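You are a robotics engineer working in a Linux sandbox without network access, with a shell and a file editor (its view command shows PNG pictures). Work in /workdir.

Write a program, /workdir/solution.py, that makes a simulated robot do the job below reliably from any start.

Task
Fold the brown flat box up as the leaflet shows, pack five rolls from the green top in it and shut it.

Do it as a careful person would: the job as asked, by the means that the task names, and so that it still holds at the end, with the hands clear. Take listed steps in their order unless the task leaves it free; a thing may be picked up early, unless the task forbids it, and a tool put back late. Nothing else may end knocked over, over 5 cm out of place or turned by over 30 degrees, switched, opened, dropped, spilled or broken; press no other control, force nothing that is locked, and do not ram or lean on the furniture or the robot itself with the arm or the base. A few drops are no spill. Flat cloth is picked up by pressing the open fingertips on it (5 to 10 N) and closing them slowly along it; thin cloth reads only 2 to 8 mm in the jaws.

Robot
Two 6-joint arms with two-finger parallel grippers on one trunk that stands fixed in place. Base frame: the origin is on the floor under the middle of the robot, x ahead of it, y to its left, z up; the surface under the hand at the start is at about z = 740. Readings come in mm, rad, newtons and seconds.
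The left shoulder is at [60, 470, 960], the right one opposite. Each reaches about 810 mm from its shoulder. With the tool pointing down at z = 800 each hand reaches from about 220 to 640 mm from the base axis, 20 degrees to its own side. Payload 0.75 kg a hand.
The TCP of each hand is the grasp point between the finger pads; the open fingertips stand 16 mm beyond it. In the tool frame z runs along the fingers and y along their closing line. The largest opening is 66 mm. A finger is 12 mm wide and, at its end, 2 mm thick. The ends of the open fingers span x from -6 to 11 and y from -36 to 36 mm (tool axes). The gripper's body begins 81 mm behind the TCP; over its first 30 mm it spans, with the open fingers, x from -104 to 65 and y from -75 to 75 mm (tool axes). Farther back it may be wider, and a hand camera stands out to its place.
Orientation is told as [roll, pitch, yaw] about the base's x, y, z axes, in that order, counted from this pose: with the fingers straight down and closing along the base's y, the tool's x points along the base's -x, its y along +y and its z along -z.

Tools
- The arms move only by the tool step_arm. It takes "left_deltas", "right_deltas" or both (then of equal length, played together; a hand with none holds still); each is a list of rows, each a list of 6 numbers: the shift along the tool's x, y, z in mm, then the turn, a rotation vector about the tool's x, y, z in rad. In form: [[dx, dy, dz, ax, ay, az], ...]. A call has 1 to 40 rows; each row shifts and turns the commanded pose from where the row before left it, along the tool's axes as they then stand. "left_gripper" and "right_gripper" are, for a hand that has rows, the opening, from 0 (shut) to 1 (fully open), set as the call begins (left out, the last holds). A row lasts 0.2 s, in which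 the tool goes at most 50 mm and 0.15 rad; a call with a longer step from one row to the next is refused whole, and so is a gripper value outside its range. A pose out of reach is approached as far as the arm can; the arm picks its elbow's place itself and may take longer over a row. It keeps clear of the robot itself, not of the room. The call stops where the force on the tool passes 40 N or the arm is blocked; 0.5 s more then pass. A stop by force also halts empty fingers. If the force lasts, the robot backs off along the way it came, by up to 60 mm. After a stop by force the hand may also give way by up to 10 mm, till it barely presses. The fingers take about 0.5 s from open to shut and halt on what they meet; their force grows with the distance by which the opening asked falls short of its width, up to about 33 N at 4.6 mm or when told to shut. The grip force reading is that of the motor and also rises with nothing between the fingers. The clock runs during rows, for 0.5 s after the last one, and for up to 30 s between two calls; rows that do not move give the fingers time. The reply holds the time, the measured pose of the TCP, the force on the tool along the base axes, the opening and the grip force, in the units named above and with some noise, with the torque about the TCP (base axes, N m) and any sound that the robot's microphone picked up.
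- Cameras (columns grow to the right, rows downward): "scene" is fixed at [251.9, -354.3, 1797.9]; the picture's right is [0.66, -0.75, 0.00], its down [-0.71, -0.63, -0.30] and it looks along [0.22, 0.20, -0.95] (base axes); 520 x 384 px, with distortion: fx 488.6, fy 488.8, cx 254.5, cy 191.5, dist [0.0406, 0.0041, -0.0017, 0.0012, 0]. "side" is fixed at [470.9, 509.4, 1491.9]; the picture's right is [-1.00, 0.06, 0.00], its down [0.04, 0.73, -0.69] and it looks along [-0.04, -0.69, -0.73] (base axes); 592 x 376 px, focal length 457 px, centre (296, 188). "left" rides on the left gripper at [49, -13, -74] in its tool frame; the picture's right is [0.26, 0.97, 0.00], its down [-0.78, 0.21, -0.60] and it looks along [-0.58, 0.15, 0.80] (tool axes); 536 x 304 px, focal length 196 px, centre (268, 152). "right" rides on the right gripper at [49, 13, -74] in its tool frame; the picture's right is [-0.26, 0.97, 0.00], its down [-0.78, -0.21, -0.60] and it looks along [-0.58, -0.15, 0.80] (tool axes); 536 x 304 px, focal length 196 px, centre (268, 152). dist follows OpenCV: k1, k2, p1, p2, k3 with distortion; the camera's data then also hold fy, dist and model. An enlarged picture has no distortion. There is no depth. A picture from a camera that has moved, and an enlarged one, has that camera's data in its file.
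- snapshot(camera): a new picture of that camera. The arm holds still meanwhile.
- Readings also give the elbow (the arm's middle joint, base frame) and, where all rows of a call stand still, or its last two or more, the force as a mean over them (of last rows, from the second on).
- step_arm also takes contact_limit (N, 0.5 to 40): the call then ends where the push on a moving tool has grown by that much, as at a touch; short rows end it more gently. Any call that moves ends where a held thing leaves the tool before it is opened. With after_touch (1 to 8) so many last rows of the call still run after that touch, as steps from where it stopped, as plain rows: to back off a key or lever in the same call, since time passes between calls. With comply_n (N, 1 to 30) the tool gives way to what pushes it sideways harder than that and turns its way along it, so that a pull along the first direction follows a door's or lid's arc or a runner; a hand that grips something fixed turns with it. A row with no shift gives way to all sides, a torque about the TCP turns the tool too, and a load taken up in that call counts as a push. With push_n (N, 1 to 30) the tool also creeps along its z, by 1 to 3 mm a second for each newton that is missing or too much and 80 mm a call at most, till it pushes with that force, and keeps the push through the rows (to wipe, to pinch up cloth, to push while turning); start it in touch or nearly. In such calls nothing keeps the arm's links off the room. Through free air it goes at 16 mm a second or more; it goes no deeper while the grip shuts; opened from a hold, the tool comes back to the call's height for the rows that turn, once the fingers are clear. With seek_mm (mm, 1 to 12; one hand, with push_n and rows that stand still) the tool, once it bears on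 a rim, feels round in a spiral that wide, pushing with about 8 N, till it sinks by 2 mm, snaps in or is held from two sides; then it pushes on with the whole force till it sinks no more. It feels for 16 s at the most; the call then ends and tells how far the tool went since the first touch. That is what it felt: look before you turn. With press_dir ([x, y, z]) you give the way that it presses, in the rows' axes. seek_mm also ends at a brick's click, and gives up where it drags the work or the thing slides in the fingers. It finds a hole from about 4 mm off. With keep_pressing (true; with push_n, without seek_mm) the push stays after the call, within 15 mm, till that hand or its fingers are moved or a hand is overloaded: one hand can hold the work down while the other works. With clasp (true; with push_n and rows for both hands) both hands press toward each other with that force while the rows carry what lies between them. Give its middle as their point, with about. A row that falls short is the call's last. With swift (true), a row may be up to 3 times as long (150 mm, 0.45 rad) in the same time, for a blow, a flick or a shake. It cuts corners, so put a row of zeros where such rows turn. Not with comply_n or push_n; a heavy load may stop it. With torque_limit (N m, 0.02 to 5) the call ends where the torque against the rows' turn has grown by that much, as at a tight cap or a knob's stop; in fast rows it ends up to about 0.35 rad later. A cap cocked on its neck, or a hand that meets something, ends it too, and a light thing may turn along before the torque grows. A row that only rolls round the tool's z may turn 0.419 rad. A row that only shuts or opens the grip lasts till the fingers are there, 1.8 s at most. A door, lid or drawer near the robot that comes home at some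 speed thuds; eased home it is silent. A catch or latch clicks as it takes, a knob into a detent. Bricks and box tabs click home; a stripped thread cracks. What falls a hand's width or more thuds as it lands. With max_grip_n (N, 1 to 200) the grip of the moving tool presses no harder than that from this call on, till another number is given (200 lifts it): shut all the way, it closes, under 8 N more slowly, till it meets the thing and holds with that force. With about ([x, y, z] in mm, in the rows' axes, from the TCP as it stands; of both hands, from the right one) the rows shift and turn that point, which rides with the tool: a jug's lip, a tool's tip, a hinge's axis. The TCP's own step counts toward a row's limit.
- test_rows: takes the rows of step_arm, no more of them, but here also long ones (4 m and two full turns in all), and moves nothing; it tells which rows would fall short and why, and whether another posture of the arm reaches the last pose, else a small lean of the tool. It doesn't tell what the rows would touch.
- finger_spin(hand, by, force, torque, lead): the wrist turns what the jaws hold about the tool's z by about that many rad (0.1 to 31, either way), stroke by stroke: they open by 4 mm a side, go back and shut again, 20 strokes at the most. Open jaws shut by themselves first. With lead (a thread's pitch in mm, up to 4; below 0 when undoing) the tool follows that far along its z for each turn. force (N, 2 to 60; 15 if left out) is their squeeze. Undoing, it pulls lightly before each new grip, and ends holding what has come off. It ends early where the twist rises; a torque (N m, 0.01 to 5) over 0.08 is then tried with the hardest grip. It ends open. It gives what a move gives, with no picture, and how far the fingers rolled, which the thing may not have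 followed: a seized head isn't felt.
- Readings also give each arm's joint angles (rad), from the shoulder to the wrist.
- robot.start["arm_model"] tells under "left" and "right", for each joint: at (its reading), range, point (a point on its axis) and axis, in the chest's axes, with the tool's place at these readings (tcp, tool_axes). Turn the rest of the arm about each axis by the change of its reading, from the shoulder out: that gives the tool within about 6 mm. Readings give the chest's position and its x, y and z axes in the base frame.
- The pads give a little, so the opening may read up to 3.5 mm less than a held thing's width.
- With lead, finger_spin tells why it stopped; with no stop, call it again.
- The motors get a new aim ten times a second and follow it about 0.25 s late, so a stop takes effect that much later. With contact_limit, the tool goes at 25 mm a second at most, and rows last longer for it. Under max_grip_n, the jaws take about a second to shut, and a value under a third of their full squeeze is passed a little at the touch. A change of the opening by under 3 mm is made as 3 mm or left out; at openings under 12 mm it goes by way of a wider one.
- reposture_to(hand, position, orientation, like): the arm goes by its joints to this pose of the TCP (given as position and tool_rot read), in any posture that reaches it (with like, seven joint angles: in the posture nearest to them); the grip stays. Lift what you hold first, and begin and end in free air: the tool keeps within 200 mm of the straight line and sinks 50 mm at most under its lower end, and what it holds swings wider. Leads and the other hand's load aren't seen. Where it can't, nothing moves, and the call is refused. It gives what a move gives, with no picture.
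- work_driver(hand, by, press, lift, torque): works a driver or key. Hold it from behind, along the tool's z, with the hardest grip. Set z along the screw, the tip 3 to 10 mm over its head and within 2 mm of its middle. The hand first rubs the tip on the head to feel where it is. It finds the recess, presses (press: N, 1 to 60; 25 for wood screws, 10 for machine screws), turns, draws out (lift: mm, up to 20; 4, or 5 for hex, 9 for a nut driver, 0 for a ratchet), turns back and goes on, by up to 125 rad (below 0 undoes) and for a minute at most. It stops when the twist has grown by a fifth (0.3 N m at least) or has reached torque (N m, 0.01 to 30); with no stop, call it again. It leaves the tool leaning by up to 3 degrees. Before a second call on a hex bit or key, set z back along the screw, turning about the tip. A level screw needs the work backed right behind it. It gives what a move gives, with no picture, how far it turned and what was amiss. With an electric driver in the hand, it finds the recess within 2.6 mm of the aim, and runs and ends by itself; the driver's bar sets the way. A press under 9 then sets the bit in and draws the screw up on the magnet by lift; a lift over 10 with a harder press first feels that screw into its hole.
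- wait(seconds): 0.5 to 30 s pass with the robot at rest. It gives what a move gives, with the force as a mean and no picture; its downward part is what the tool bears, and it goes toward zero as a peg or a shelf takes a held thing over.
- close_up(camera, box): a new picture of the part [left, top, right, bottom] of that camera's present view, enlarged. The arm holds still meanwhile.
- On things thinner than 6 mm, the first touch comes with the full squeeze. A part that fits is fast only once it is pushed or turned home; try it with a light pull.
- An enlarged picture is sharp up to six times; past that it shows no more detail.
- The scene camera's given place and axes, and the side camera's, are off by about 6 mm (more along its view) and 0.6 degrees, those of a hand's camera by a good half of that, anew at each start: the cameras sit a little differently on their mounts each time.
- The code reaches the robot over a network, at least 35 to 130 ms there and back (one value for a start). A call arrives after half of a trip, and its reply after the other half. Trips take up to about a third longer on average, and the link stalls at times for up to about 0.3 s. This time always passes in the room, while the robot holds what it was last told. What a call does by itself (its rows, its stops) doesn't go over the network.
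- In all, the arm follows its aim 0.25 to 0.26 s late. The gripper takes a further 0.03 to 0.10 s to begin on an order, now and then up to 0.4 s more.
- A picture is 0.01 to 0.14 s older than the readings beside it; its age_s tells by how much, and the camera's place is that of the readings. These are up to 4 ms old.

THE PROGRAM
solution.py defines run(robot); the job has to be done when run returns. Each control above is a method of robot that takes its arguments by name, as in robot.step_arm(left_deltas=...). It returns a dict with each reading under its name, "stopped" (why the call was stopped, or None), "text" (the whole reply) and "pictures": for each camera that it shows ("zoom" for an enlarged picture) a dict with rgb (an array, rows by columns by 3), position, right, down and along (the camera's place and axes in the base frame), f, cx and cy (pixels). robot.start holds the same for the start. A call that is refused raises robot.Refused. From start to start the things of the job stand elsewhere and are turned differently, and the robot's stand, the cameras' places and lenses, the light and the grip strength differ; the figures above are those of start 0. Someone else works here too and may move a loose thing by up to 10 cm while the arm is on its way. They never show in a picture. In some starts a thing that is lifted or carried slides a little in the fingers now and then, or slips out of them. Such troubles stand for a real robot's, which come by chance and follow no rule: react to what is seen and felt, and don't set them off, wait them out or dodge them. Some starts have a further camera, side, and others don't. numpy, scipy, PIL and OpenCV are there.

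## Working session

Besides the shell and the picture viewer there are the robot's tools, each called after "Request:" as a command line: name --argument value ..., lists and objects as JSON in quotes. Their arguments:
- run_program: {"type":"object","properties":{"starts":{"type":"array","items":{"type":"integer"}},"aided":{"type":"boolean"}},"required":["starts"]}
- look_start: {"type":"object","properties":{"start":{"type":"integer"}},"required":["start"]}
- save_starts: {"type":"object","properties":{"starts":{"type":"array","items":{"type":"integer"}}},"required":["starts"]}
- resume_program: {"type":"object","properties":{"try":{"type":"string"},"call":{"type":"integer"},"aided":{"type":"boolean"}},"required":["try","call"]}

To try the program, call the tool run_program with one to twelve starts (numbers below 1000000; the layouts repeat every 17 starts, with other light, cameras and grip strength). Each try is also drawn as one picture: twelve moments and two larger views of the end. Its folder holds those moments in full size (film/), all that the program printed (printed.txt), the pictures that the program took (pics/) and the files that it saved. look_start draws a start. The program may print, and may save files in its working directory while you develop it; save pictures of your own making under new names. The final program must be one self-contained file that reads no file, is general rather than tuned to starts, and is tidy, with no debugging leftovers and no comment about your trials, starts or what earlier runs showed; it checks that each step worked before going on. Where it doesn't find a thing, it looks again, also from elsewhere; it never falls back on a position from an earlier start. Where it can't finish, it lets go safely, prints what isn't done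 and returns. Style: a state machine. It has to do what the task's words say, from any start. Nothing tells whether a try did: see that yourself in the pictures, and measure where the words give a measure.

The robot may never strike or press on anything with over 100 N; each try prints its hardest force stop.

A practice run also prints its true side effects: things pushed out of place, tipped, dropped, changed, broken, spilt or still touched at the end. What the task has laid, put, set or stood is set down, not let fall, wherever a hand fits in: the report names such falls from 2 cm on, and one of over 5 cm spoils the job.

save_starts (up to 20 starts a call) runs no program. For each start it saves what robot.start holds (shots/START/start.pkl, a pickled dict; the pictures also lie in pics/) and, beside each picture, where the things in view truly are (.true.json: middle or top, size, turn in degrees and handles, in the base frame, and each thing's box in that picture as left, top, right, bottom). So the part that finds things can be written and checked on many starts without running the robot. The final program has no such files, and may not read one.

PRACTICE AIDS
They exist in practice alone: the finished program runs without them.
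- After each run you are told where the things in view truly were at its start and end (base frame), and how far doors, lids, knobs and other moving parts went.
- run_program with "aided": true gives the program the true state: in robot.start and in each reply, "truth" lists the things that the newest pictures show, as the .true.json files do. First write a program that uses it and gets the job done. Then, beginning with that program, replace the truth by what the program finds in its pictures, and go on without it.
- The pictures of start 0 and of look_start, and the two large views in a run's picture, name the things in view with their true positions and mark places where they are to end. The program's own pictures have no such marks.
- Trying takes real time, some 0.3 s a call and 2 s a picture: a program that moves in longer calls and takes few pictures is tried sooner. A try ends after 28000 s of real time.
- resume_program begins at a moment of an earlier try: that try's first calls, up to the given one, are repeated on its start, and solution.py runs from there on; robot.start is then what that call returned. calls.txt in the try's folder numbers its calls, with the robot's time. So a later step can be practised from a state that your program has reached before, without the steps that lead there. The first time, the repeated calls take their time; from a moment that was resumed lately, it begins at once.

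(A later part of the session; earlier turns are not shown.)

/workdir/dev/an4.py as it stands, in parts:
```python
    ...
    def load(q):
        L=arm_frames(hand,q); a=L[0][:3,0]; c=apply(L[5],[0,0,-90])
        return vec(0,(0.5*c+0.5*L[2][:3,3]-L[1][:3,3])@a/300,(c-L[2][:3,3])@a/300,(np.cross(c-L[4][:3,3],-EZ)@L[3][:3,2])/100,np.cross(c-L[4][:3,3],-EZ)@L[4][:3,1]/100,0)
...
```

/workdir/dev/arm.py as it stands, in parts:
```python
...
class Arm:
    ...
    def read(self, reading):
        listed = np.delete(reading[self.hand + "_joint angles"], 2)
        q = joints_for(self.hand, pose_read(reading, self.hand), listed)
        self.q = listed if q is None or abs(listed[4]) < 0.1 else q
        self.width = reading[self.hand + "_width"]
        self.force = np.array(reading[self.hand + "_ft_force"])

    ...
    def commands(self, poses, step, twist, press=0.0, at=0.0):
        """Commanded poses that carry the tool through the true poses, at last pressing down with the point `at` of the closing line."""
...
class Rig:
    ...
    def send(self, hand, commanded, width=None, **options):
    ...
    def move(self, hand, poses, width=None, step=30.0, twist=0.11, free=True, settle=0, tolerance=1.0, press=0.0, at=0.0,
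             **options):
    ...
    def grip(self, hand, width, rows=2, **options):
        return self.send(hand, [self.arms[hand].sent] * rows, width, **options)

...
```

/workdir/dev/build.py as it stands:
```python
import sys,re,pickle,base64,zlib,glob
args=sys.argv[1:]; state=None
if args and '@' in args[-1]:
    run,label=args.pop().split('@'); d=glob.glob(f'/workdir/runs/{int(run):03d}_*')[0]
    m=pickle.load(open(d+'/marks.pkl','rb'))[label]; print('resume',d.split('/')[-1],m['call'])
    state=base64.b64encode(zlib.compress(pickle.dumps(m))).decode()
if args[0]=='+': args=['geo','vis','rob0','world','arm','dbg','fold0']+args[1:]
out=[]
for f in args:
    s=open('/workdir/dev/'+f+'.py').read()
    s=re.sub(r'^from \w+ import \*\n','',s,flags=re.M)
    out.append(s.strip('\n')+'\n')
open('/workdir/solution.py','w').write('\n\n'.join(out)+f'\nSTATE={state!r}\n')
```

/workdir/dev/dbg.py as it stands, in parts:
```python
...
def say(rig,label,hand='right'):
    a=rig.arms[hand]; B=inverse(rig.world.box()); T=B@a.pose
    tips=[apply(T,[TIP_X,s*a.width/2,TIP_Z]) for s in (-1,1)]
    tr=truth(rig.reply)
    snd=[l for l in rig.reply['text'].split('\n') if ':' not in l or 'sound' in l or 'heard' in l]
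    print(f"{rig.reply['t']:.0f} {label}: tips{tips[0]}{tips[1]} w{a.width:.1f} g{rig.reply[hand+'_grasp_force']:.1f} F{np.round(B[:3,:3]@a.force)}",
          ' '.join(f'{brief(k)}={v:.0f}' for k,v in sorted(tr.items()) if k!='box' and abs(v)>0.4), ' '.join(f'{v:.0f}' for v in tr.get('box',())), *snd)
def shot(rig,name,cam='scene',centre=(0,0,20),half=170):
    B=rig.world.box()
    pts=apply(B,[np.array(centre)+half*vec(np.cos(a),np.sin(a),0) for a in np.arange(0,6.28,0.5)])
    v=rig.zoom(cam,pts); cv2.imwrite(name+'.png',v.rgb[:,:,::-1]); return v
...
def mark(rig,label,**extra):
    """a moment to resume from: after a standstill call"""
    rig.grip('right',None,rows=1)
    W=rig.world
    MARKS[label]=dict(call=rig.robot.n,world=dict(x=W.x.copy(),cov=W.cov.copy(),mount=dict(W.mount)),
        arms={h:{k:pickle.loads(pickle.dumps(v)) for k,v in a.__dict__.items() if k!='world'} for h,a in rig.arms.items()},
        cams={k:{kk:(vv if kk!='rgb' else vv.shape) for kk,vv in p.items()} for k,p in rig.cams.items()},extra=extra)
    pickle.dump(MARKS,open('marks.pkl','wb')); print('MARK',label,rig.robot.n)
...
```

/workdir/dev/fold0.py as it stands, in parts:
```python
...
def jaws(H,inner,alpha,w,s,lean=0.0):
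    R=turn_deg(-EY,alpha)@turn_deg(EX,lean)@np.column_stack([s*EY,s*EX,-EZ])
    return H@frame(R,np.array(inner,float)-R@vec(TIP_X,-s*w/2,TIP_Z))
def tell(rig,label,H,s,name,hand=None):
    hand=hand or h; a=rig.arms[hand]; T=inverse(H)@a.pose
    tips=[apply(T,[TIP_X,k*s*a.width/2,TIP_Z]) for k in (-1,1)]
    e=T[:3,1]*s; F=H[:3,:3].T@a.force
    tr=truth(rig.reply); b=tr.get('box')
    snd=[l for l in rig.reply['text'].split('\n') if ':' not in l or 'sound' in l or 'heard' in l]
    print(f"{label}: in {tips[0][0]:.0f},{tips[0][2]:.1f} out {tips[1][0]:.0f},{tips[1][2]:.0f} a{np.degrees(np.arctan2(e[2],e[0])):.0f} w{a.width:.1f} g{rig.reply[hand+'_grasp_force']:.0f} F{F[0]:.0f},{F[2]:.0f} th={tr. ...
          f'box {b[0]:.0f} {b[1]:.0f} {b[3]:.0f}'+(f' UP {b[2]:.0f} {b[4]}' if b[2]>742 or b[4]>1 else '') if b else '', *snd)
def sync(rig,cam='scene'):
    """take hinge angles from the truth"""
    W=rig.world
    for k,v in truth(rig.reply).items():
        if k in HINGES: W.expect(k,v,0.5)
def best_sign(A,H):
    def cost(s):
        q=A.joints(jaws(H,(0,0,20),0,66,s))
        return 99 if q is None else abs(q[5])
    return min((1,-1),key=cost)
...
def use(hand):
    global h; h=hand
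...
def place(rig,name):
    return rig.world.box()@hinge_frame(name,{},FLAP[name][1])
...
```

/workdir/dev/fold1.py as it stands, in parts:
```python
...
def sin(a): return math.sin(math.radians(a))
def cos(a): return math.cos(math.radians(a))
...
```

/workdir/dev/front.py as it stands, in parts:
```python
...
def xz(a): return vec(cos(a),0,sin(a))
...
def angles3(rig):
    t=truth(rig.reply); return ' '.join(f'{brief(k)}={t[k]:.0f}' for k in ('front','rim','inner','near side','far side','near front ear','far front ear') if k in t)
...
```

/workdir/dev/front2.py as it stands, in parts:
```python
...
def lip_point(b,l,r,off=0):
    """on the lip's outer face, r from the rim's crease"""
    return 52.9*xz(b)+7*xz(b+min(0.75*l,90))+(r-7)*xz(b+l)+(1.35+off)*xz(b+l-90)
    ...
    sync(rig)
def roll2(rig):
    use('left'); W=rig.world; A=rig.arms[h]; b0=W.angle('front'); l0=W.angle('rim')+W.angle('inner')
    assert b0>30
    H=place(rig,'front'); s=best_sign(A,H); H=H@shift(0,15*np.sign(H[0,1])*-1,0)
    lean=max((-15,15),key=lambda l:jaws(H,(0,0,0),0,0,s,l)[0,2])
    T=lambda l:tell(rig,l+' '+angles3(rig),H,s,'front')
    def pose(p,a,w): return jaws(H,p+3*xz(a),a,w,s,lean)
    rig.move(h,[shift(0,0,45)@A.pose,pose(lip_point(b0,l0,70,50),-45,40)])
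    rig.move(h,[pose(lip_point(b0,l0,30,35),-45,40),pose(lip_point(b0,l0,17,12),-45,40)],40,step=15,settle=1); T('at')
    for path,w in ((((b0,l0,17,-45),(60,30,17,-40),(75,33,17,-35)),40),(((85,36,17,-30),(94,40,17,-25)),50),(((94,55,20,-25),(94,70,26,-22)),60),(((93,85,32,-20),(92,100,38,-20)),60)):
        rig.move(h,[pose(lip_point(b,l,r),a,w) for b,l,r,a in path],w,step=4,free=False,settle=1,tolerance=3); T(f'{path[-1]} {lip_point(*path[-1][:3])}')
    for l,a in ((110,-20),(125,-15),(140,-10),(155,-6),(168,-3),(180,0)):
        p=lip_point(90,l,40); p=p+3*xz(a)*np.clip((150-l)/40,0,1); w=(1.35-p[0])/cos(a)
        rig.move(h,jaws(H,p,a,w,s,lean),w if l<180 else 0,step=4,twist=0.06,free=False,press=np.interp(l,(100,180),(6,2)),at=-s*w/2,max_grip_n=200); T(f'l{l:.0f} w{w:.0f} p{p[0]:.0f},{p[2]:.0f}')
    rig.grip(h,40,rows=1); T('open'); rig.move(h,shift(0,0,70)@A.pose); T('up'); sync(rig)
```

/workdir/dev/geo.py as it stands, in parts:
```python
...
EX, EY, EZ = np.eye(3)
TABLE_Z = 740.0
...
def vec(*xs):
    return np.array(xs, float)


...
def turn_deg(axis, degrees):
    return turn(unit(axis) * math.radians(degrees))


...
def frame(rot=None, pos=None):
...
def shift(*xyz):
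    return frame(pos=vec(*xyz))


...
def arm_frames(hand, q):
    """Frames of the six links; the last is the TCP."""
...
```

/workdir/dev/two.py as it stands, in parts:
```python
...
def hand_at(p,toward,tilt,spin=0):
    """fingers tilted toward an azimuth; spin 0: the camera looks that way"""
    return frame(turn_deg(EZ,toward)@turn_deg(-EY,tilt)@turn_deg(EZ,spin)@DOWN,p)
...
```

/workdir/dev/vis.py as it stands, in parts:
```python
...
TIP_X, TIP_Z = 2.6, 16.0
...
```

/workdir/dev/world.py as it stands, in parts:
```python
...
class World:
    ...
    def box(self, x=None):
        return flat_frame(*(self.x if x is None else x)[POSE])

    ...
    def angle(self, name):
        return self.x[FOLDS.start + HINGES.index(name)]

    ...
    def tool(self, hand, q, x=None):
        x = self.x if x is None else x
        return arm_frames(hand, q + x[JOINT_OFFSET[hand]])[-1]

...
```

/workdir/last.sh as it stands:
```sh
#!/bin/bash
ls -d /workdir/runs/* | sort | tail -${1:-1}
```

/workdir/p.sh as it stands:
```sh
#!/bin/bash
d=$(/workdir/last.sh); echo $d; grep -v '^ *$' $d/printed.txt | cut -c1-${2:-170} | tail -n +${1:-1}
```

Request:
resume_program --try "034_start2" --call 385 --aided true

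```text
start 2: the program ran to its end; ended at 577 s after 18 calls; force stops 0; side effects: band box is still touched; picture: runs/035_start2/film.png
truly, at the start (base frame, mm): brown flat box middle [435.0, -249.0, 741.0], turned 179.0 degrees; roll middle [347.0, 76.0, 750.0], turned -33.0 degrees; brown flat box inside top [435.0, -250.0, 743.0], turned 179.0 degrees; roll middle [310.0, -24.0, 750.0], turned -65.0 degrees; roll middle [440.0, -20.0, 750.0], turned 10.0 degrees; roll middle [447.0, 82.0, 750.0], turned 29.0 degrees; roll middle [556.0, 22.0, 750.0], turned 82.0 degrees; brown flat box right side middle [302.0, -246.0, 741.0], turned to 0.0 degrees (shut 90.0, open 0.0); brown flat box front wall middle [437.0, -140.0, 741.0], turned to -0.0 degrees (shut 90.0, open 0.0); brown flat box back wall middle [433.0, -357.0, 741.0], turned to -0.0 degrees (shut 90.0, open 0.0); brown flat box right front ear middle [304.0, -139.0, 741.0], turned to -0.0 degrees (shut 90.0, open 0.0); brown flat box wall top middle [438.0, -111.0, 741.0], turned to -0.0 degrees (shut 90.0, open 0.0); brown flat box right back ear middle [300.0, -354.0, 741.0], turned to 0.0 degrees (shut 90.0, open 0.0); brown flat box inner wall middle [438.0, -81.0, 741.0], turned to -0.0 degrees (shut 90.0, open 0.0); brown flat box left side middle [568.0, -251.0, 741.0], turned to 0.0 degrees (shut 90.0, open 0.0); brown flat box left front ear middle [570.0, -144.0, 741.0], turned to -0.0 degrees (shut 90.0, open 0.0)
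truly, at the end (base frame, mm): brown flat box middle [388.0, -109.0, 741.0], turned 179.0 degrees; roll middle [301.0, 292.0, 750.0], turned -16.0 degrees; brown flat box inside top [388.0, -111.0, 743.0], turned 179.0 degrees; roll middle [395.0, 292.0, 750.0], turned 46.0 degrees; roll middle [310.0, 202.0, 750.0], turned -48.0 degrees; roll middle [442.0, 201.0, 750.0], turned 27.0 degrees; roll middle [556.0, 22.0, 750.0], turned 82.0 degrees; brown flat box inner wall middle [390.0, -29.0, 807.0], turned to 2.9 degrees (shut 90.0, open 0.0); brown flat box back wall middle [386.0, -217.0, 742.0], turned to 0.2 degrees (shut 90.0, open 0.0); brown flat box wall top middle [391.0, -5.0, 790.0], turned to 81.0 degrees (shut 90.0, open 0.0); brown flat box front wall middle [390.0, -15.0, 765.0], turned to 61.0 degrees (shut 90.0, open 0.0); brown flat box right back ear middle [292.0, -197.0, 777.0], turned to 66.5 degrees (shut 90.0, open 0.0); brown flat box left back ear middle [479.0, -200.0, 777.0], turned to 68.0 degrees (shut 90.0, open 0.0); brown flat box right front ear middle [298.0, -32.0, 778.0], turned to 96.2 degrees (shut 90.0, open 0.0); brown flat box right side middle [270.0, -106.0, 765.0], turned to 63.7 degrees (shut 90.0, open 0.0); brown flat box left side middle [506.0, -112.0, 766.0], turned to 64.5 degrees (shut 90.0, open 0.0)
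truly, parts that move: brown flat box right side turns from 90 (shut) to 0 (open) degrees: 0 at the start, 0 to 80.3 on the way, 63.7 at the end; brown flat box front wall turns from 90 (shut) to 0 (open) degrees: -0 at the start, -0 to 108.8 on the way, 61 at the end; brown flat box back wall turns from 90 (shut) to 0 (open) degrees: -0 at the start, -0 to 0.2 on the way, 0.2 at the end; brown flat box right front ear turns from 90 (shut) to 0 (open) degrees: -0 at the start, -0 to 171.8 on the way, 96.2 at the end; brown flat box wall top turns from 90 (shut) to 0 (open) degrees: -0 at the start, -0 to 148.8 on the way, 81 at the end; brown flat box right back ear turns from 90 (shut) to 0 (open) degrees: 0 at the start, 0 to 66.6 on the way, 66.5 at the end; brown flat box inner wall turns from 90 (shut) to 0 (open) degrees: -0 at the start, -0 to 15.3 on the way, 2.9 at the end; brown flat box left side turns from 90 (shut) to 0 (open) degrees: 0 at the start, 0 to 73.8 on the way, 64.5 at the end
```

```bash
cd /workdir; ./p.sh 1 190
```

```text
/workdir/runs/035_start2
at front=43 rim=20 inner=3 NS=73 FS=70 NFE=72: in 61,44.5 out 89,16 a-45 w39.9 g0 F9,6 th=43.1 box 388 -109 -1
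(75, 33, 17, -35) [10.7  0.  67.9] front=76 rim=20 inner=3 NS=72 NFE=84 FFE=84: in 15,67.3 out 47,45 a-35 w39.5 g0 F11,5 th=75.5 box 388 -109 -1
(94, 40, 17, -25) [-13.6   0.   66.7] front=95 rim=25 inner=3 NS=72 NFE=105 FFE=105: in -11,67.6 out 34,47 a-25 w49.4 g0 F12,6 th=94.8 box 388 -109 -1
(94, 70, 26, -22) [-27.4   0.   63.2] front=101 rim=38 inner=7 NS=70 NFE=133 FFE=127: in -24,64.2 out 32,42 a-22 w60.0 g0 F6,8 th=101.0 box 388 -109 -1
(92, 100, 38, -20) [-39.3   0.   49.3] front=109 rim=58 inner=10 NS=64 NFE=152 FFE=151: in -38,54.6 out 18,33 a-21 w60.0 g0 F4,11 th=108.8 box 388 -109 -1
l110 w39 p-36,43 front=108 rim=62 inner=9 NS=64 NFE=154 FFE=154: in -38,53.8 out -0,40 a-21 w39.9 g2 F11,14 th=108.2 box 388 -109 -1
l125 w36 p-33,35 front=108 rim=88 inner=9 NS=63 FS=64 NFE=164: in -37,45.0 out -1,35 a-16 w36.9 g3 F8,8 th=108.2 box 388 -109 -1
l140 w30 p-29,28 front=107 rim=112 inner=9 NS=63 FS=64 NFE=172: in -32,38.4 out -2,32 a-11 w30.8 g2 F11,9 th=106.7 box 388 -109 -1
l155 w24 p-22,24 front=90 rim=138 inner=8 NS=63 FS=64 NFE=168: in -24,25.7 out -0,23 a-6 w23.9 g1 F15,6 th=90.2 box 388 -109 -1
l168 w17 p-15,21 front=87 rim=145 inner=6 NS=63 FS=64 NFE=166: in -19,25.0 out 0,24 a-4 w19.8 g19 F17,7 th=86.7 box 388 -109 -1
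l180 w10 p-8,20 front=86 rim=149 inner=2 NS=63 FS=64 NFE=165: in -18,24.8 out 1,24 a-1 w19.4 g33 F13,4 th=85.6 box 388 -109 -1
open front=76 rim=141 inner=7 NS=63 FS=64 NFE=161: in -25,21.4 out 15,21 a-0 w40.7 g1 F18,4 th=75.9 box 388 -109 -1
up front=61 rim=81 inner=3 NS=64 FS=64 NFE=98: in -26,97.2 out 14,97 a-1 w40.3 g0 F3,-7 th=61.0 box 388 -109 -1
MARK rolled 403
```

```bash
cd /workdir/dev; python3 - <<'E'
s=open('front2.py').read()
a=s.index("def roll2")
s=s[:a]+'''def set_side(rig,name,v=-25,t=94):
    use('right'); A=rig.arms[h]; W=rig.world; B=W.box(); k=1 if 'far' in name else -1
    def pose(r,t,du=0,dz=0):
        R=turn_deg(EY,-k*(t-90))@hand_at((0,0,0),90,25,180)[:3,:3]
        return B@frame(R,vec(k*(106.5+r*cos(t)+du),v,r*sin(t)+dz)-R@vec(TIP_X,0,TIP_Z))
    up=A.pose.copy(); up[2,3]=max(up[2,3],TABLE_Z+90)
    rig.move(h,[up,pose(30,90,8,45)],44,step=25,max_grip_n=200)
    rig.move(h,pose(30,90,8),step=15,settle=1)
    rig.move(h,[pose(30,90,4),pose(30,t),pose(30,t)],0,free=False); say(rig,'set '+name,h)
    rig.grip(h,30,rows=1); rig.move(h,pose(30,90,0,50)); say(rig,'off',h)
def roll2(rig,r=35):
    use('left'); W=rig.world; A=rig.arms[h]; b0=W.angle('front'); l0=W.angle('rim')+W.angle('inner')
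    assert b0>30
    H=place(rig,'front'); s=best_sign(A,H); H=H@shift(0,15*np.sign(H[0,1])*-1,0)
    lean=max((-15,15),key=lambda l:jaws(H,(0,0,0),0,0,s,l)[0,2])
    T=lambda l:tell(rig,l+' '+angles3(rig),H,s,'front','left')
    def pose(p,a,w): return jaws(H,p+3*xz(a),a,w,s,lean)
    rig.move(h,[shift(0,0,45)@A.pose,pose(lip_point(b0,l0,70,50),-48,40)])
    rig.move(h,[pose(lip_point(b0,l0,r+5,30),-48,40),pose(lip_point(b0,l0,r,8),-48,40)],40,step=15,settle=1); T('at')
    for path,w in ((((b0,l0,-48),(55,35,-42),(68,45,-36)),40),(((76,58,-32),(80,72,-30)),50),(((82,85,-28),),50)):
        rig.move(h,[pose(lip_point(b,l,r),a,w) for b,l,a in path],w,step=4,free=False,settle=1,tolerance=2); T(f'{path[-1]} {lip_point(*path[-1][:2],r)}')
    mark(rig,'held')
    for name in ('near side','far side'): set_side(rig,name)
    shot(rig,'set'); T('set')
    mark(rig,'set')
    use('left')
    for b,l,a in ((88,90,-25),(90,110,-20),(90,125,-15),(90,140,-10),(90,155,-6),(90,168,-3),(90,180,0)):
        p=lip_point(b,l,r+2); p=p+3*xz(a)*np.clip((150-l)/40,0,1); w=(1.35+45*cos(b)-p[0])/cos(a)
        rig.move(h,jaws(H,p,a,w,s,lean),w if l<180 else 0,step=4,twist=0.06,free=False,press=np.interp(l,(100,180),(4,2)),at=-s*w/2,max_grip_n=200); T(f'l{l:.0f} w{w:.0f} p{p[0]:.0f},{p[2]:.0f}')
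    rig.grip(h,40,rows=1); T('open'); rig.move(h,shift(0,0,70)@A.pose); T('up'); sync(rig)
'''
open('front2.py','w').write(s)
E
python3 build.py + fold1 ear front two front2 e20 "34@raised"
```

```text
resume 034_start2 385
```

Request:
resume_program --try "034_start2" --call 385 --aided true

```text
start 2: the program ran to its end; ended at 594 s after 33 calls; force stops 1, the hardest at 40 N; side effects: none; picture: runs/036_start2/film.png
truly, at the start (base frame, mm): brown flat box middle [435.0, -249.0, 741.0], turned 179.0 degrees; roll middle [347.0, 76.0, 750.0], turned -33.0 degrees; brown flat box inside top [435.0, -250.0, 743.0], turned 179.0 degrees; roll middle [310.0, -24.0, 750.0], turned -65.0 degrees; roll middle [440.0, -20.0, 750.0], turned 10.0 degrees; roll middle [447.0, 82.0, 750.0], turned 29.0 degrees; roll middle [556.0, 22.0, 750.0], turned 82.0 degrees; brown flat box right side middle [302.0, -246.0, 741.0], turned to 0.0 degrees (shut 90.0, open 0.0); brown flat box front wall middle [437.0, -140.0, 741.0], turned to -0.0 degrees (shut 90.0, open 0.0); brown flat box back wall middle [433.0, -357.0, 741.0], turned to -0.0 degrees (shut 90.0, open 0.0); brown flat box right front ear middle [304.0, -139.0, 741.0], turned to -0.0 degrees (shut 90.0, open 0.0); brown flat box wall top middle [438.0, -111.0, 741.0], turned to -0.0 degrees (shut 90.0, open 0.0); brown flat box right back ear middle [300.0, -354.0, 741.0], turned to 0.0 degrees (shut 90.0, open 0.0); brown flat box inner wall middle [438.0, -81.0, 741.0], turned to -0.0 degrees (shut 90.0, open 0.0); brown flat box left side middle [568.0, -251.0, 741.0], turned to 0.0 degrees (shut 90.0, open 0.0); brown flat box left front ear middle [570.0, -144.0, 741.0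], turned to -0.0 degrees (shut 90.0, open 0.0)
truly, at the end (base frame, mm): brown flat box middle [389.0, -202.0, 741.0], turned -179.0 degrees; roll middle [301.0, 292.0, 750.0], turned -16.0 degrees; brown flat box inside top [389.0, -204.0, 743.0], turned -179.0 degrees; roll middle [395.0, 292.0, 750.0], turned 46.0 degrees; roll middle [310.0, 202.0, 750.0], turned -48.0 degrees; roll middle [442.0, 201.0, 750.0], turned 27.0 degrees; roll middle [556.0, 22.0, 750.0], turned 82.0 degrees; brown flat box left front ear middle [472.0, -118.0, 773.0], turned to 79.4 degrees (shut 90.0, open 0.0); brown flat box inner wall middle [388.0, -81.0, 816.0], turned to 2.8 degrees (shut 90.0, open 0.0); brown flat box left side middle [501.0, -201.0, 768.0], turned to 79.0 degrees (shut 90.0, open 0.0); brown flat box wall top middle [388.0, -88.0, 787.0], turned to 19.9 degrees (shut 90.0, open 0.0); brown flat box front wall middle [389.0, -105.0, 763.0], turned to 53.2 degrees (shut 90.0, open 0.0); brown flat box left back ear middle [475.0, -291.0, 773.0], turned to 67.8 degrees (shut 90.0, open 0.0); brown flat box right front ear middle [296.0, -116.0, 777.0], turned to 71.7 degrees (shut 90.0, open 0.0); brown flat box back wall middle [390.0, -311.0, 741.0], turned to 0.0 degrees (shut 90.0, open 0.0); brown flat box right side middle [271.0, -203.0, 766.0], turned to 64.4 degrees (shut 90.0, open 0.0)
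truly, parts that move: brown flat box right side turns from 90 (shut) to 0 (open) degrees: 0 at the start, 0 to 73 on the way, 64.4 at the end; brown flat box front wall turns from 90 (shut) to 0 (open) degrees: -0 at the start, -0 to 96.4 on the way, 53.2 at the end; brown flat box back wall turns from 90 (shut) to 0 (open) degrees: -0 at the start, -0.1 to 0.4 on the way, 0 at the end; brown flat box right front ear turns from 90 (shut) to 0 (open) degrees: -0 at the start, -0 to 113.4 on the way, 71.7 at the end; brown flat box wall top turns from 90 (shut) to 0 (open) degrees: -0 at the start, -0 to 41.4 on the way, 19.9 at the end; brown flat box right back ear turns from 90 (shut) to 0 (open) degrees: 0 at the start, 0 to 66.5 on the way, 66 at the end; brown flat box inner wall turns from 90 (shut) to 0 (open) degrees: -0 at the start, -0 to 9.7 on the way, 2.8 at the end; brown flat box left side turns from 90 (shut) to 0 (open) degrees: 0 at the start, 0 to 92 on the way, 79 at the end
```

```bash
cd /workdir; ./p.sh 1 190
```

```text
/workdir/runs/036_start2
at front=43 rim=20 inner=3 NS=73 FS=70 NFE=72: in 64,62.1 out 91,32 a-48 w39.9 g0 F9,5 th=43.1 box 388 -109 -1
(68, 45, -36) [ 8.7  0.  82.2] front=76 rim=23 inner=3 NS=72 NFE=84 FFE=84: in 10,81.8 out 42,59 a-36 w39.5 g0 F9,5 th=75.8 box 388 -109 -1
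(80, 72, -30) [-19.8   0.   71.5] front=94 rim=31 inner=6 NS=72 NFE=104 FFE=104: in -19,74.5 out 24,49 a-31 w49.8 g0 F-1,7 th=94.2 box 388 -109 -1
(82, 85, -28) [-25.4   0.   63.9] front=96 rim=41 inner=10 NS=72 NFE=113 FFE=113: in -25,69.4 out 18,46 a-29 w49.8 g1 F0,11 th=96.2 box 388 -109 -1
MARK held 394
STOPPED stopped in row 1 (right hand): the force on the tool passed its limit at 40 N (the readings are from after the stop); the commanded pose is now the measured one
572 set near side: tips[-102.   -23.8   31.7][-102.   -23.8   31.7] w0.0 g24.2 F[-7. -7.  3.] FBE=68 FFE=79 front=63 inner=3 NBE=66 NFE=76 NS=64 rim=21 366 -166 741 -11 0
574 off: tips[-119.6  -21.7   83.4][-89.6 -21.8  83.7] w30.0 g0.0 F[ 6.  7. -6.] FFE=79 FS=72 front=63 inner=3 NBE=66 NFE=76 NS=64 rim=21 365 -167 741 -11 0
580 set far side: tips[105.2 -23.7  36.9][107.1 -23.7  37.1] w1.9 g33.5 F[14.  7. -5.] FBE=68 FFE=89 FS=92 front=53 inner=3 NFE=72 NS=64 rim=20 390 -190 745 0 1
582 off: tips[ 93.1 -24.   88.5][123.1 -24.   89.1] w30.0 g0.1 F[-3. -1. -6.] FBE=68 FFE=80 FS=81 front=53 inner=3 NFE=72 NS=64 rim=20 389 -190 742 0 0
set front=53 rim=20 inner=3 NS=64 FS=81 NFE=72 FFE=80: in -26,69.8 out 18,46 a-29 w49.8 g0 F-0,-0 th=52.8 box 389 -190 0
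MARK set 408
l90 w38 p-32,57 front=53 rim=20 inner=3 NS=64 FS=81 NFE=72 FFE=80: in -31,68.5 out 4,52 a-25 w38.8 g0 F15,2 th=52.8 box 389 -190 0
l110 w36 p-33,44 front=54 rim=20 inner=3 NS=64 FS=80 NFE=72 FFE=80: in -32,56.3 out 2,44 a-21 w35.7 g0 F15,2 th=54.1 box 389 -191 0
l125 w33 p-31,36 front=55 rim=20 inner=3 NS=64 FS=80 NFE=72 FFE=81: in -31,50.3 out 0,41 a-16 w32.7 g0 F16,2 th=54.9 box 389 -194 0
l140 w28 p-27,31 front=52 rim=20 inner=3 NS=64 FS=80 NFE=72 FFE=80: in -29,48.1 out -1,42 a-11 w28.5 g0 F17,4 th=52.4 box 389 -199 0
l155 w22 p-21,26 front=52 rim=20 inner=3 NS=64 FS=80 NFE=72 FFE=80: in -24,42.5 out -1,40 a-7 w22.4 g0 F18,2 th=52.4 box 389 -199 0
l168 w16 p-15,24 front=52 rim=20 inner=3 NS=64 FS=80 NFE=72 FFE=80: in -18,40.5 out -3,39 a-4 w15.6 g0 F19,2 th=52.4 box 389 -199 0
l180 w10 p-8,23 front=52 rim=20 inner=3 NS=64 FS=80 NFE=72 FFE=80: in -8,39.5 out -8,40 a-2 w0.0 g26 F19,2 th=52.4 box 389 -199 0
open front=56 rim=20 inner=3 NS=64 FS=79 NFE=72 FFE=80: in -28,40.8 out 12,40 a-1 w39.9 g0 F18,3 th=55.9 box 389 -202 0
up front=53 rim=20 inner=3 NS=64 FS=79 NFE=72 FFE=79: in -33,141.1 out 7,138 a-4 w39.9 g0 F2,-6 th=53.2 box 389 -202 1
MARK rolled 418
```

```bash
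cd /workdir/dev; python3 - <<'E'
s=open('front2.py').read()
a=s.index("def set_side")
s=s[:a]+'''def side_pose(B,name,r,t,du=0,dz=0,v=-25):
    k=1 if 'far' in name else -1
    R=turn_deg(EY,-k*(t-90))@hand_at((0,0,0),90,25,180)[:3,:3]
    return B@frame(R,vec(k*(106.5+r*cos(t)+du),v,r*sin(t)+dz)-R@vec(TIP_X,0,TIP_Z))
def hold_side(rig,name,t=94,press=0):
    use('right'); A=rig.arms[h]; B=rig.world.box()
    pose=lambda *a:side_pose(B,name,*a)
    up=A.pose.copy(); up[2,3]=max(up[2,3],TABLE_Z+90)
    rig.move(h,[up,pose(30,90,8,45)],44,step=25,max_grip_n=200)
    rig.move(h,pose(30,90,8),step=15,settle=1)
    rig.move(h,[pose(30,90,4),pose(30,t),pose(30,t)],0,free=False)
    if press: rig.move(h,pose(29.5,t),step=0.2,press=press)
    say(rig,'hold '+name,h)
def drop_side(rig,name):
    use('right'); B=rig.world.box()
    rig.move(h,side_pose(B,name,30,92),free=False); rig.grip(h,30,rows=1); rig.move(h,side_pose(B,name,30,90,0,50)); say(rig,'off',h)
def roll2(rig,r=33,u=-35):
    W=rig.world; b0=W.angle('front'); l0=W.angle('rim')+W.angle('inner')
    assert b0>30
    use('left'); A=rig.arms[h]
    H=place(rig,'front'); s=best_sign(A,H); H=H@shift(0,u*np.sign(H[0,1]),0)
    lean=max((-10,10),key=lambda l:jaws(H,(0,0,0),0,0,s,l)[0,2])
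    T=lambda l:tell(rig,l+' '+angles3(rig),H,s,'front','left')
    def pose(p,a,w): return jaws(H,p+3*xz(a),a,w,s,lean)
    rig.move(h,[shift(0,0,45)@A.pose,pose(lip_point(b0,l0,70,50),-48,40)])
    hold_side(rig,'near side',press=7); use('left')
    rig.move(h,[pose(lip_point(b0,l0,r+5,30),-48,40),pose(lip_point(b0,l0,r,8),-48,40)],40,step=15,settle=1); T('at')
    for path,w in ((((b0,l0,-48),(65,25,-42),(85,30,-36)),40),(((92,40,-32),(92,60,-30)),50),(((92,82,-28),),50)):
        rig.move(h,[pose(lip_point(b,l,r),a,w) for b,l,a in path],w,step=4,free=False,settle=1,tolerance=2); T(f'{path[-1]} {lip_point(*path[-1][:2],r)}')
    mark(rig,'held')
    drop_side(rig,'near side'); hold_side(rig,'far side'); drop_side(rig,'far side')
    shot(rig,'set'); T('set')
    mark(rig,'set')
    use('left')
    for b,l,a in ((90,92,-25),(90,110,-20),(90,125,-15),(90,140,-10),(90,155,-6),(90,168,-3),(90,180,0)):
        p=lip_point(b,l,r+4); p=p+3*xz(a)*np.clip((150-l)/40,0,1); w=(1.35+45*cos(b)-p[0])/cos(a)
        rig.move(h,jaws(H,p,a,w,s,lean),w if l<180 else 0,step=4,twist=0.06,free=False,press=np.interp(l,(100,180),(4,2)),at=-s*w/2,max_grip_n=200); T(f'l{l:.0f} w{w:.0f} p{p[0]:.0f},{p[2]:.0f}')
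    rig.grip(h,40,rows=1); T('open'); rig.move(h,shift(0,0,70)@A.pose); T('up'); sync(rig)
'''
open('front2.py','w').write(s)
E
python3 build.py + fold1 ear front two front2 e20 "34@raised"
```

```text
resume 034_start2 385
```

Request:
resume_program --try "034_start2" --call 385 --aided true

```text
start 2: the program ran to its end; ended at 598 s after 37 calls; force stops 1, the hardest at 40 N; side effects: none; picture: runs/037_start2/film.png
truly, at the start (base frame, mm): brown flat box middle [435.0, -249.0, 741.0], turned 179.0 degrees; roll middle [347.0, 76.0, 750.0], turned -33.0 degrees; brown flat box inside top [435.0, -250.0, 743.0], turned 179.0 degrees; roll middle [310.0, -24.0, 750.0], turned -65.0 degrees; roll middle [440.0, -20.0, 750.0], turned 10.0 degrees; roll middle [447.0, 82.0, 750.0], turned 29.0 degrees; roll middle [556.0, 22.0, 750.0], turned 82.0 degrees; brown flat box right side middle [302.0, -246.0, 741.0], turned to 0.0 degrees (shut 90.0, open 0.0); brown flat box front wall middle [437.0, -140.0, 741.0], turned to -0.0 degrees (shut 90.0, open 0.0); brown flat box back wall middle [433.0, -357.0, 741.0], turned to -0.0 degrees (shut 90.0, open 0.0); brown flat box right front ear middle [304.0, -139.0, 741.0], turned to -0.0 degrees (shut 90.0, open 0.0); brown flat box wall top middle [438.0, -111.0, 741.0], turned to -0.0 degrees (shut 90.0, open 0.0); brown flat box right back ear middle [300.0, -354.0, 741.0], turned to 0.0 degrees (shut 90.0, open 0.0); brown flat box inner wall middle [438.0, -81.0, 741.0], turned to -0.0 degrees (shut 90.0, open 0.0); brown flat box left side middle [568.0, -251.0, 741.0], turned to 0.0 degrees (shut 90.0, open 0.0); brown flat box left front ear middle [570.0, -144.0, 741.0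], turned to -0.0 degrees (shut 90.0, open 0.0)
truly, at the end (base frame, mm): brown flat box middle [389.0, -216.0, 741.0], turned -178.0 degrees; roll middle [301.0, 292.0, 750.0], turned -16.0 degrees; brown flat box inside top [389.0, -218.0, 743.0], turned -178.0 degrees; roll middle [395.0, 292.0, 750.0], turned 46.0 degrees; roll middle [310.0, 202.0, 750.0], turned -48.0 degrees; roll middle [442.0, 201.0, 750.0], turned 27.0 degrees; roll middle [556.0, 22.0, 750.0], turned 82.0 degrees; brown flat box inner wall middle [385.0, -82.0, 807.0], turned to 2.8 degrees (shut 90.0, open 0.0); brown flat box left front ear middle [470.0, -128.0, 773.0], turned to 74.7 degrees (shut 90.0, open 0.0); brown flat box wall top middle [385.0, -94.0, 781.0], turned to 19.6 degrees (shut 90.0, open 0.0); brown flat box left side middle [501.0, -213.0, 768.0], turned to 78.5 degrees (shut 90.0, open 0.0); brown flat box front wall middle [386.0, -115.0, 760.0], turned to 42.7 degrees (shut 90.0, open 0.0); brown flat box right front ear middle [293.0, -131.0, 777.0], turned to 71.2 degrees (shut 90.0, open 0.0); brown flat box left back ear middle [476.0, -303.0, 773.0], turned to 68.0 degrees (shut 90.0, open 0.0); brown flat box right side middle [271.0, -220.0, 766.0], turned to 64.2 degrees (shut 90.0, open 0.0); brown flat box back wall middle [392.0, -325.0, 741.0], turned to 0.0 degrees (shut 90.0, open 0.0)
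truly, parts that move: brown flat box right side turns from 90 (shut) to 0 (open) degrees: 0 at the start, 0 to 73 on the way, 64.2 at the end; brown flat box front wall turns from 90 (shut) to 0 (open) degrees: -0 at the start, -0 to 47.2 on the way, 42.7 at the end; brown flat box back wall turns from 90 (shut) to 0 (open) degrees: -0 at the start, -0.2 to 0.6 on the way, 0 at the end; brown flat box right front ear turns from 90 (shut) to 0 (open) degrees: -0 at the start, -0 to 71.9 on the way, 71.2 at the end; brown flat box wall top turns from 90 (shut) to 0 (open) degrees: -0 at the start, -0 to 20.1 on the way, 19.6 at the end; brown flat box right back ear turns from 90 (shut) to 0 (open) degrees: 0 at the start, 0 to 66.5 on the way, 66.1 at the end; brown flat box inner wall turns from 90 (shut) to 0 (open) degrees: -0 at the start, -0 to 3 on the way, 2.8 at the end; brown flat box left side turns from 90 (shut) to 0 (open) degrees: 0 at the start, 0 to 91.9 on the way, 78.5 at the end
```

```bash
cd /workdir; ./p.sh 1 190
```

```text
/workdir/runs/037_start2
STOPPED stopped in row 2 (right hand): the force on the tool passed its limit at 40 N (the readings are from after the stop); the commanded pose is now the measured one
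562 hold near side: tips[-101.6  -26.8   26.9][-101.6  -26.8   26.9] w0.0 g25.5 F[-3. -3.  3.] FBE=68 FFE=67 front=42 inner=3 NBE=66 NFE=72 NS=64 rim=19 371 -107 742 -2 0
at front=42 rim=19 inner=3 NS=64 NFE=72 FFE=67: in 64,54.6 out 91,25 a-48 w39.9 g0 F1,-5 th=42.0 box 371 -107 -2
(85, 30, -36) [-7.3  0.  83.5] front=45 rim=19 inner=3 NS=64 FS=70 NFE=72 FFE=68: in -5,75.5 out 28,52 a-35 w39.9 g0 F-1,-6 th=44.6 box 373 -173 0
(92, 60, -30) [-29.3   0.   71. ] front=45 rim=20 inner=3 NS=64 FS=70 NFE=71 FFE=68: in -27,62.2 out 17,38 a-29 w49.8 g0 F-1,-4 th=44.6 box 374 -194 1
(92, 82, -28) [-33.8   0.   60.1] front=44 rim=20 inner=3 NS=64 FS=70 NFE=71 FFE=67: in -29,50.4 out 15,28 a-27 w49.8 g0 F-13,-6 th=43.6 box 374 -199 1
MARK held 400
578 off: tips[-117.3  -23.7   82.3][-87.3 -23.7  82.8] w30.0 g0.0 F[-0.  0. -6.] FFE=67 FS=70 front=43 inner=3 NBE=66 NFE=71 NS=64 rim=20 374 -199 741 1 0
584 hold far side: tips[106.6 -23.7  36.2][108.5 -23.7  36.3] w1.9 g33.2 F[14.  7. -6.] back=1 FBE=68 FFE=88 FS=92 front=46 inner=3 NFE=71 NS=64 rim=20 391 -194 745 0 2
587 off: tips[ 93.7 -25.6  87.1][123.3 -25.5  87.5] w29.6 g0.1 F[-3. -1. -6.] FBE=68 FFE=78 FS=80 front=47 inner=3 NFE=71 NS=64 rim=20 388 -195 742 0 0
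set front=47 rim=20 inner=3 NS=64 FS=80 NFE=71 FFE=78: in -29,51.9 out 16,29 a-27 w49.8 g0 F-7,-4 th=46.9 box 388 -195 0
MARK set 412
l92 w39 p-34,54 front=44 rim=20 inner=3 NS=64 FS=80 NFE=71 FFE=76: in -26,37.5 out 10,23 a-23 w38.8 g0 F14,3 th=44.5 box 388 -199 0
l110 w36 p-33,44 front=44 rim=20 inner=3 NS=64 FS=79 NFE=71 FFE=76: in -25,27.5 out 9,17 a-18 w35.7 g0 F15,2 th=43.7 box 388 -201 0
l125 w33 p-31,36 front=44 rim=20 inner=3 NS=64 FS=79 NFE=71 FFE=76: in -23,22.2 out 9,15 a-13 w32.7 g0 F16,1 th=43.5 box 388 -204 1
l140 w28 p-27,31 front=43 rim=20 inner=3 NS=64 FS=79 NFE=71 FFE=75: in -21,16.5 out 7,12 a-8 w28.5 g0 F17,3 th=42.9 box 388 -208 1
l155 w22 p-21,26 front=43 rim=20 inner=3 NS=64 FS=79 NFE=71 FFE=75: in -17,14.0 out 6,12 a-4 w22.4 g0 F18,2 th=42.8 box 388 -209 1
l168 w16 p-15,24 front=43 rim=20 inner=3 NS=64 FS=79 NFE=71 FFE=75: in -11,12.4 out 5,12 a-2 w15.6 g0 F20,2 th=42.7 box 388 -209 1
l180 w10 p-8,23 front=43 rim=20 inner=3 NS=64 FS=79 NFE=71 FFE=75: in 0,11.8 out 0,12 a1 w0.0 g26 F19,3 th=42.7 box 388 -209 1
open front=44 rim=20 inner=3 NS=64 FS=79 NFE=71 FFE=76: in -20,11.8 out 20,13 a1 w39.9 g0 F20,3 th=44.4 box 389 -216 2
up front=43 rim=20 inner=3 NS=64 FS=78 NFE=71 FFE=75: in -18,76.5 out 22,78 a2 w39.9 g0 F3,-6 th=42.7 box 389 -216 2
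MARK rolled 422
```

```bash
cd /workdir/dev; tail -40 ../runs/037_start2/calls.txt | cut -c1-200 | head -14; python3 - <<'E'
from arm import *
np.set_printoptions(linewidth=200,suppress=True,precision=2)
L=pickle.load(open('/workdir/runs/037_start2/log.pkl','rb'))
for e in L[:8]:
    hd=e['hand']; print(hd,e['t'],arm_frames(hd,e['aim'])[-1][:3,3],arm_frames(hd,e['q'])[-1][:3,3],e['q'],e['F'])
E
```

```text
383 550.2 s step_arm
384 552.9 s step_arm
385 553.7 s step_arm
386 555.5 s step_arm
387 556.3 s step_arm
388 558.5 s step_arm
389 559.4 s step_arm
390 560.5 s step_arm
391 561.8 s step_arm
392 563.5 s step_arm
393 564.2 s step_arm
394 568.8 s step_arm
395 569.6 s step_arm
396 571.4 s step_arm
left 555.5 [346.63 113.5  808.87] [344.6 112.5 813.2] [ 0.69  0.44  2.16  1.81  0.52 -1.07] [ 7.9 -8.3 -7.6]
right 556.3 [ 385.6 -151.4  759.4] [ 385.6 -151.4  759.4] [0.62 0.58 1.94 0.91 0.47 1.41] [ 0.1 -1.7  4. ]
right 558.5 [ 275.58 -144.3   785.28] [ 281.8 -141.   790.3] [0.86 0.34 2.23 0.94 0.29 1.61] [ 7.8  6.5 -6.9]
right 559.4 [ 275.58 -144.3   785.28] [ 279.2 -143.   788.2] [0.87 0.34 2.23 0.92 0.29 1.64] [2.3 0.3 1.8]
right 560.5 [ 286.37 -143.64  784.95] [ 290.3 -142.7  787.6] [0.81 0.38 2.17 0.88 0.39 1.65] [-7.4 -6.3  3.3]
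right 561.8 [ 286.34 -143.66  784.45] [ 289.  -145.3  782.1] [0.81 0.39 2.17 0.87 0.4  1.65] [-2.6 -2.8  3.4]
left 563.5 [345.    59.78 793.02] [341.9  62.3 786.9] [ 0.8   0.57  2.02  1.89  0.45 -1.05] [-6.5  8.   4.1]
left 564.2 [345.    59.78 793.02] [343.   60.2 788.2] [ 0.8   0.57  2.01  1.9   0.45 -1.05] [-0.8  0.7 -4.8]
```

View /workdir/runs/037_start2/film.png

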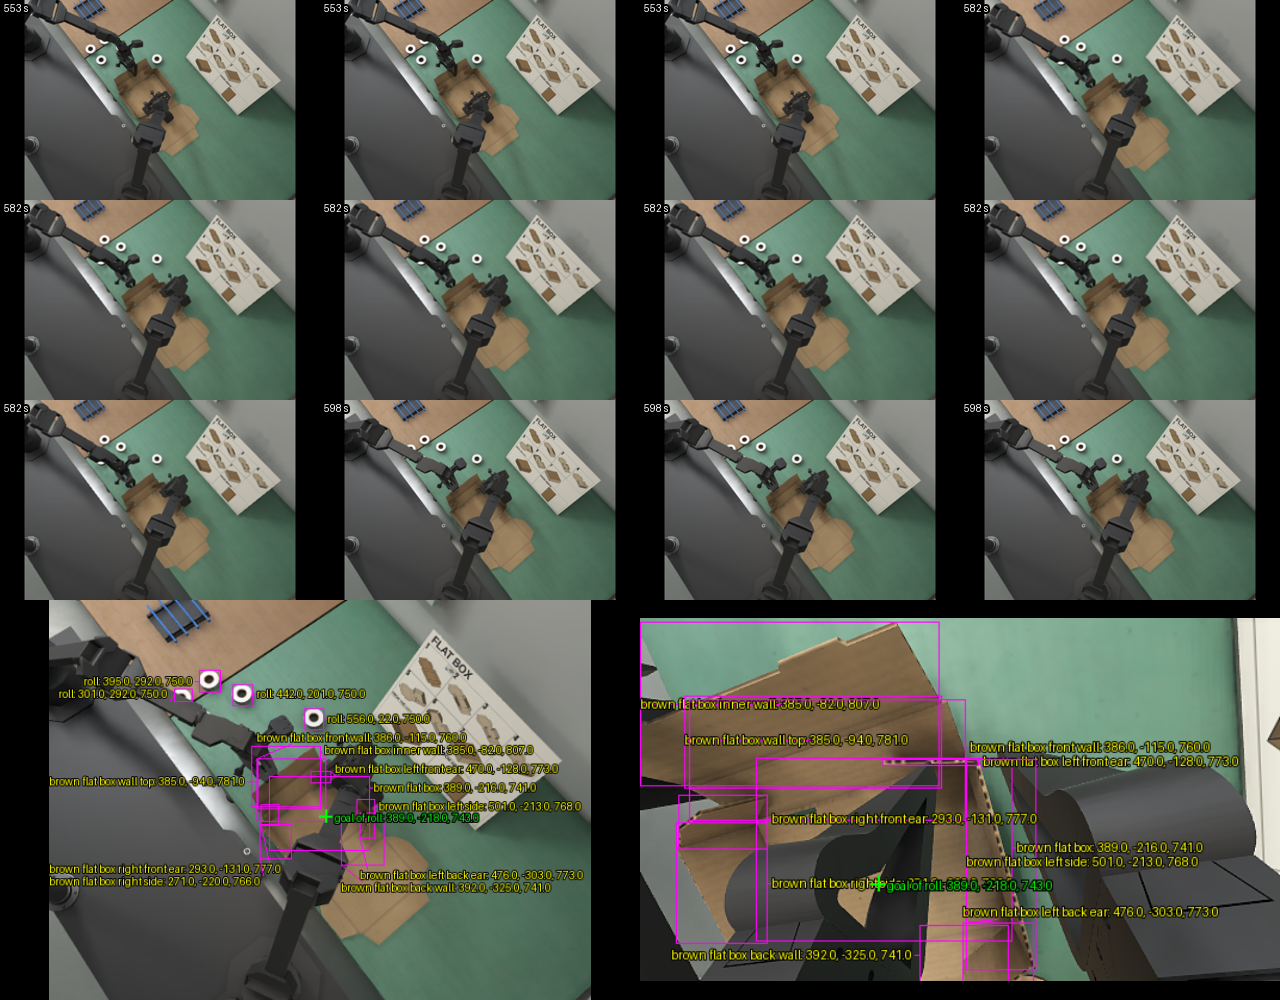

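```bash
cd /workdir/dev; python3 - <<'E'
s=open('front2.py').read()
s=s.replace("    hold_side(rig,'near side',press=7); use('left')","    R=rig.arms['right']; p=W.tool('right',R.aim); rig.send('right',R.commands([shift(0,0,0.5)@p],0.2,0.1)+R.commands([shift(0,0,8)@p],3,0.1))\n    hold_side(rig,'near side',press=7); use('left')")
open('front2.py','w').write(s)
E
python3 build.py + fold1 ear front two front2 e20 "34@raised"
```

```text
resume 034_start2 385
```

Request:
resume_program --try "034_start2" --call 385 --aided true

```text
start 2: the program ran to its end; ended at 601 s after 36 calls; force stops 0; side effects: none; picture: runs/038_start2/film.png
truly, at the start (base frame, mm): brown flat box middle [435.0, -249.0, 741.0], turned 179.0 degrees; roll middle [347.0, 76.0, 750.0], turned -33.0 degrees; brown flat box inside top [435.0, -250.0, 743.0], turned 179.0 degrees; roll middle [310.0, -24.0, 750.0], turned -65.0 degrees; roll middle [440.0, -20.0, 750.0], turned 10.0 degrees; roll middle [447.0, 82.0, 750.0], turned 29.0 degrees; roll middle [556.0, 22.0, 750.0], turned 82.0 degrees; brown flat box right side middle [302.0, -246.0, 741.0], turned to 0.0 degrees (shut 90.0, open 0.0); brown flat box front wall middle [437.0, -140.0, 741.0], turned to -0.0 degrees (shut 90.0, open 0.0); brown flat box back wall middle [433.0, -357.0, 741.0], turned to -0.0 degrees (shut 90.0, open 0.0); brown flat box right front ear middle [304.0, -139.0, 741.0], turned to -0.0 degrees (shut 90.0, open 0.0); brown flat box wall top middle [438.0, -111.0, 741.0], turned to -0.0 degrees (shut 90.0, open 0.0); brown flat box right back ear middle [300.0, -354.0, 741.0], turned to 0.0 degrees (shut 90.0, open 0.0); brown flat box inner wall middle [438.0, -81.0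, 741.0], turned to -0.0 degrees (shut 90.0, open 0.0); brown flat box left side middle [568.0, -251.0, 741.0], turned to 0.0 degrees (shut 90.0, open 0.0); brown flat box left front ear middle [570.0, -144.0, 741.0], turned to -0.0 degrees (shut 90.0, open 0.0)
truly, at the end (base frame, mm): brown flat box middle [388.0, -111.0, 742.0], turned 178.0 degrees; roll middle [301.0, 292.0, 750.0], turned -16.0 degrees; brown flat box inside top [388.0, -112.0, 743.0], turned 178.0 degrees; roll middle [395.0, 292.0, 750.0], turned 46.0 degrees; roll middle [310.0, 202.0, 750.0], turned -48.0 degrees; roll middle [442.0, 201.0, 750.0], turned 27.0 degrees; roll middle [556.0, 22.0, 750.0], turned 82.0 degrees; brown flat box inner wall middle [390.0, -17.0, 807.0], turned to 30.3 degrees (shut 90.0, open 0.0); brown flat box left side middle [498.0, -114.0, 768.0], turned to 80.5 degrees (shut 90.0, open 0.0); brown flat box wall top middle [391.0, 3.0, 786.0], turned to 56.8 degrees (shut 90.0, open 0.0); brown flat box left back ear middle [469.0, -203.0, 772.0], turned to 67.8 degrees (shut 90.0, open 0.0); brown flat box right front ear middle [307.0, -24.0, 773.0], turned to 79.1 degrees (shut 90.0, open 0.0); brown flat box front wall middle [391.0, -12.0, 762.0], turned to 50.7 degrees (shut 90.0, open 0.0); brown flat box left front ear middle [473.0, -30.0, 772.0], turned to 79.7 degrees (shut 90.0, open 0.0); brown flat box right side middle [276.0, -107.0, 768.0], turned to 79.9 degrees (shut 90.0, open 0.0); brown flat box back wall middle [384.0, -219.0, 741.0], turned to -0.0 degrees (shut 90.0, open 0.0)
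truly, parts that move: brown flat box right side turns from 90 (shut) to 0 (open) degrees: 0 at the start, 0 to 92 on the way, 79.9 at the end; brown flat box front wall turns from 90 (shut) to 0 (open) degrees: -0 at the start, -0 to 90.6 on the way, 50.7 at the end; brown flat box back wall turns from 90 (shut) to 0 (open) degrees: -0 at the start, -0 to 0.2 on the way, -0 at the end; brown flat box right front ear turns from 90 (shut) to 0 (open) degrees: -0 at the start, -0 to 90.2 on the way, 79.1 at the end; brown flat box wall top turns from 90 (shut) to 0 (open) degrees: -0 at the start, -0 to 98.4 on the way, 56.8 at the end; brown flat box right back ear turns from 90 (shut) to 0 (open) degrees: 0 at the start, 0 to 66.5 on the way, 66.4 at the end; brown flat box inner wall turns from 90 (shut) to 0 (open) degrees: -0 at the start, -0 to 59.7 on the way, 30.3 at the end; brown flat box left side turns from 90 (shut) to 0 (open) degrees: 0 at the start, 0 to 91.5 on the way, 80.5 at the end
```

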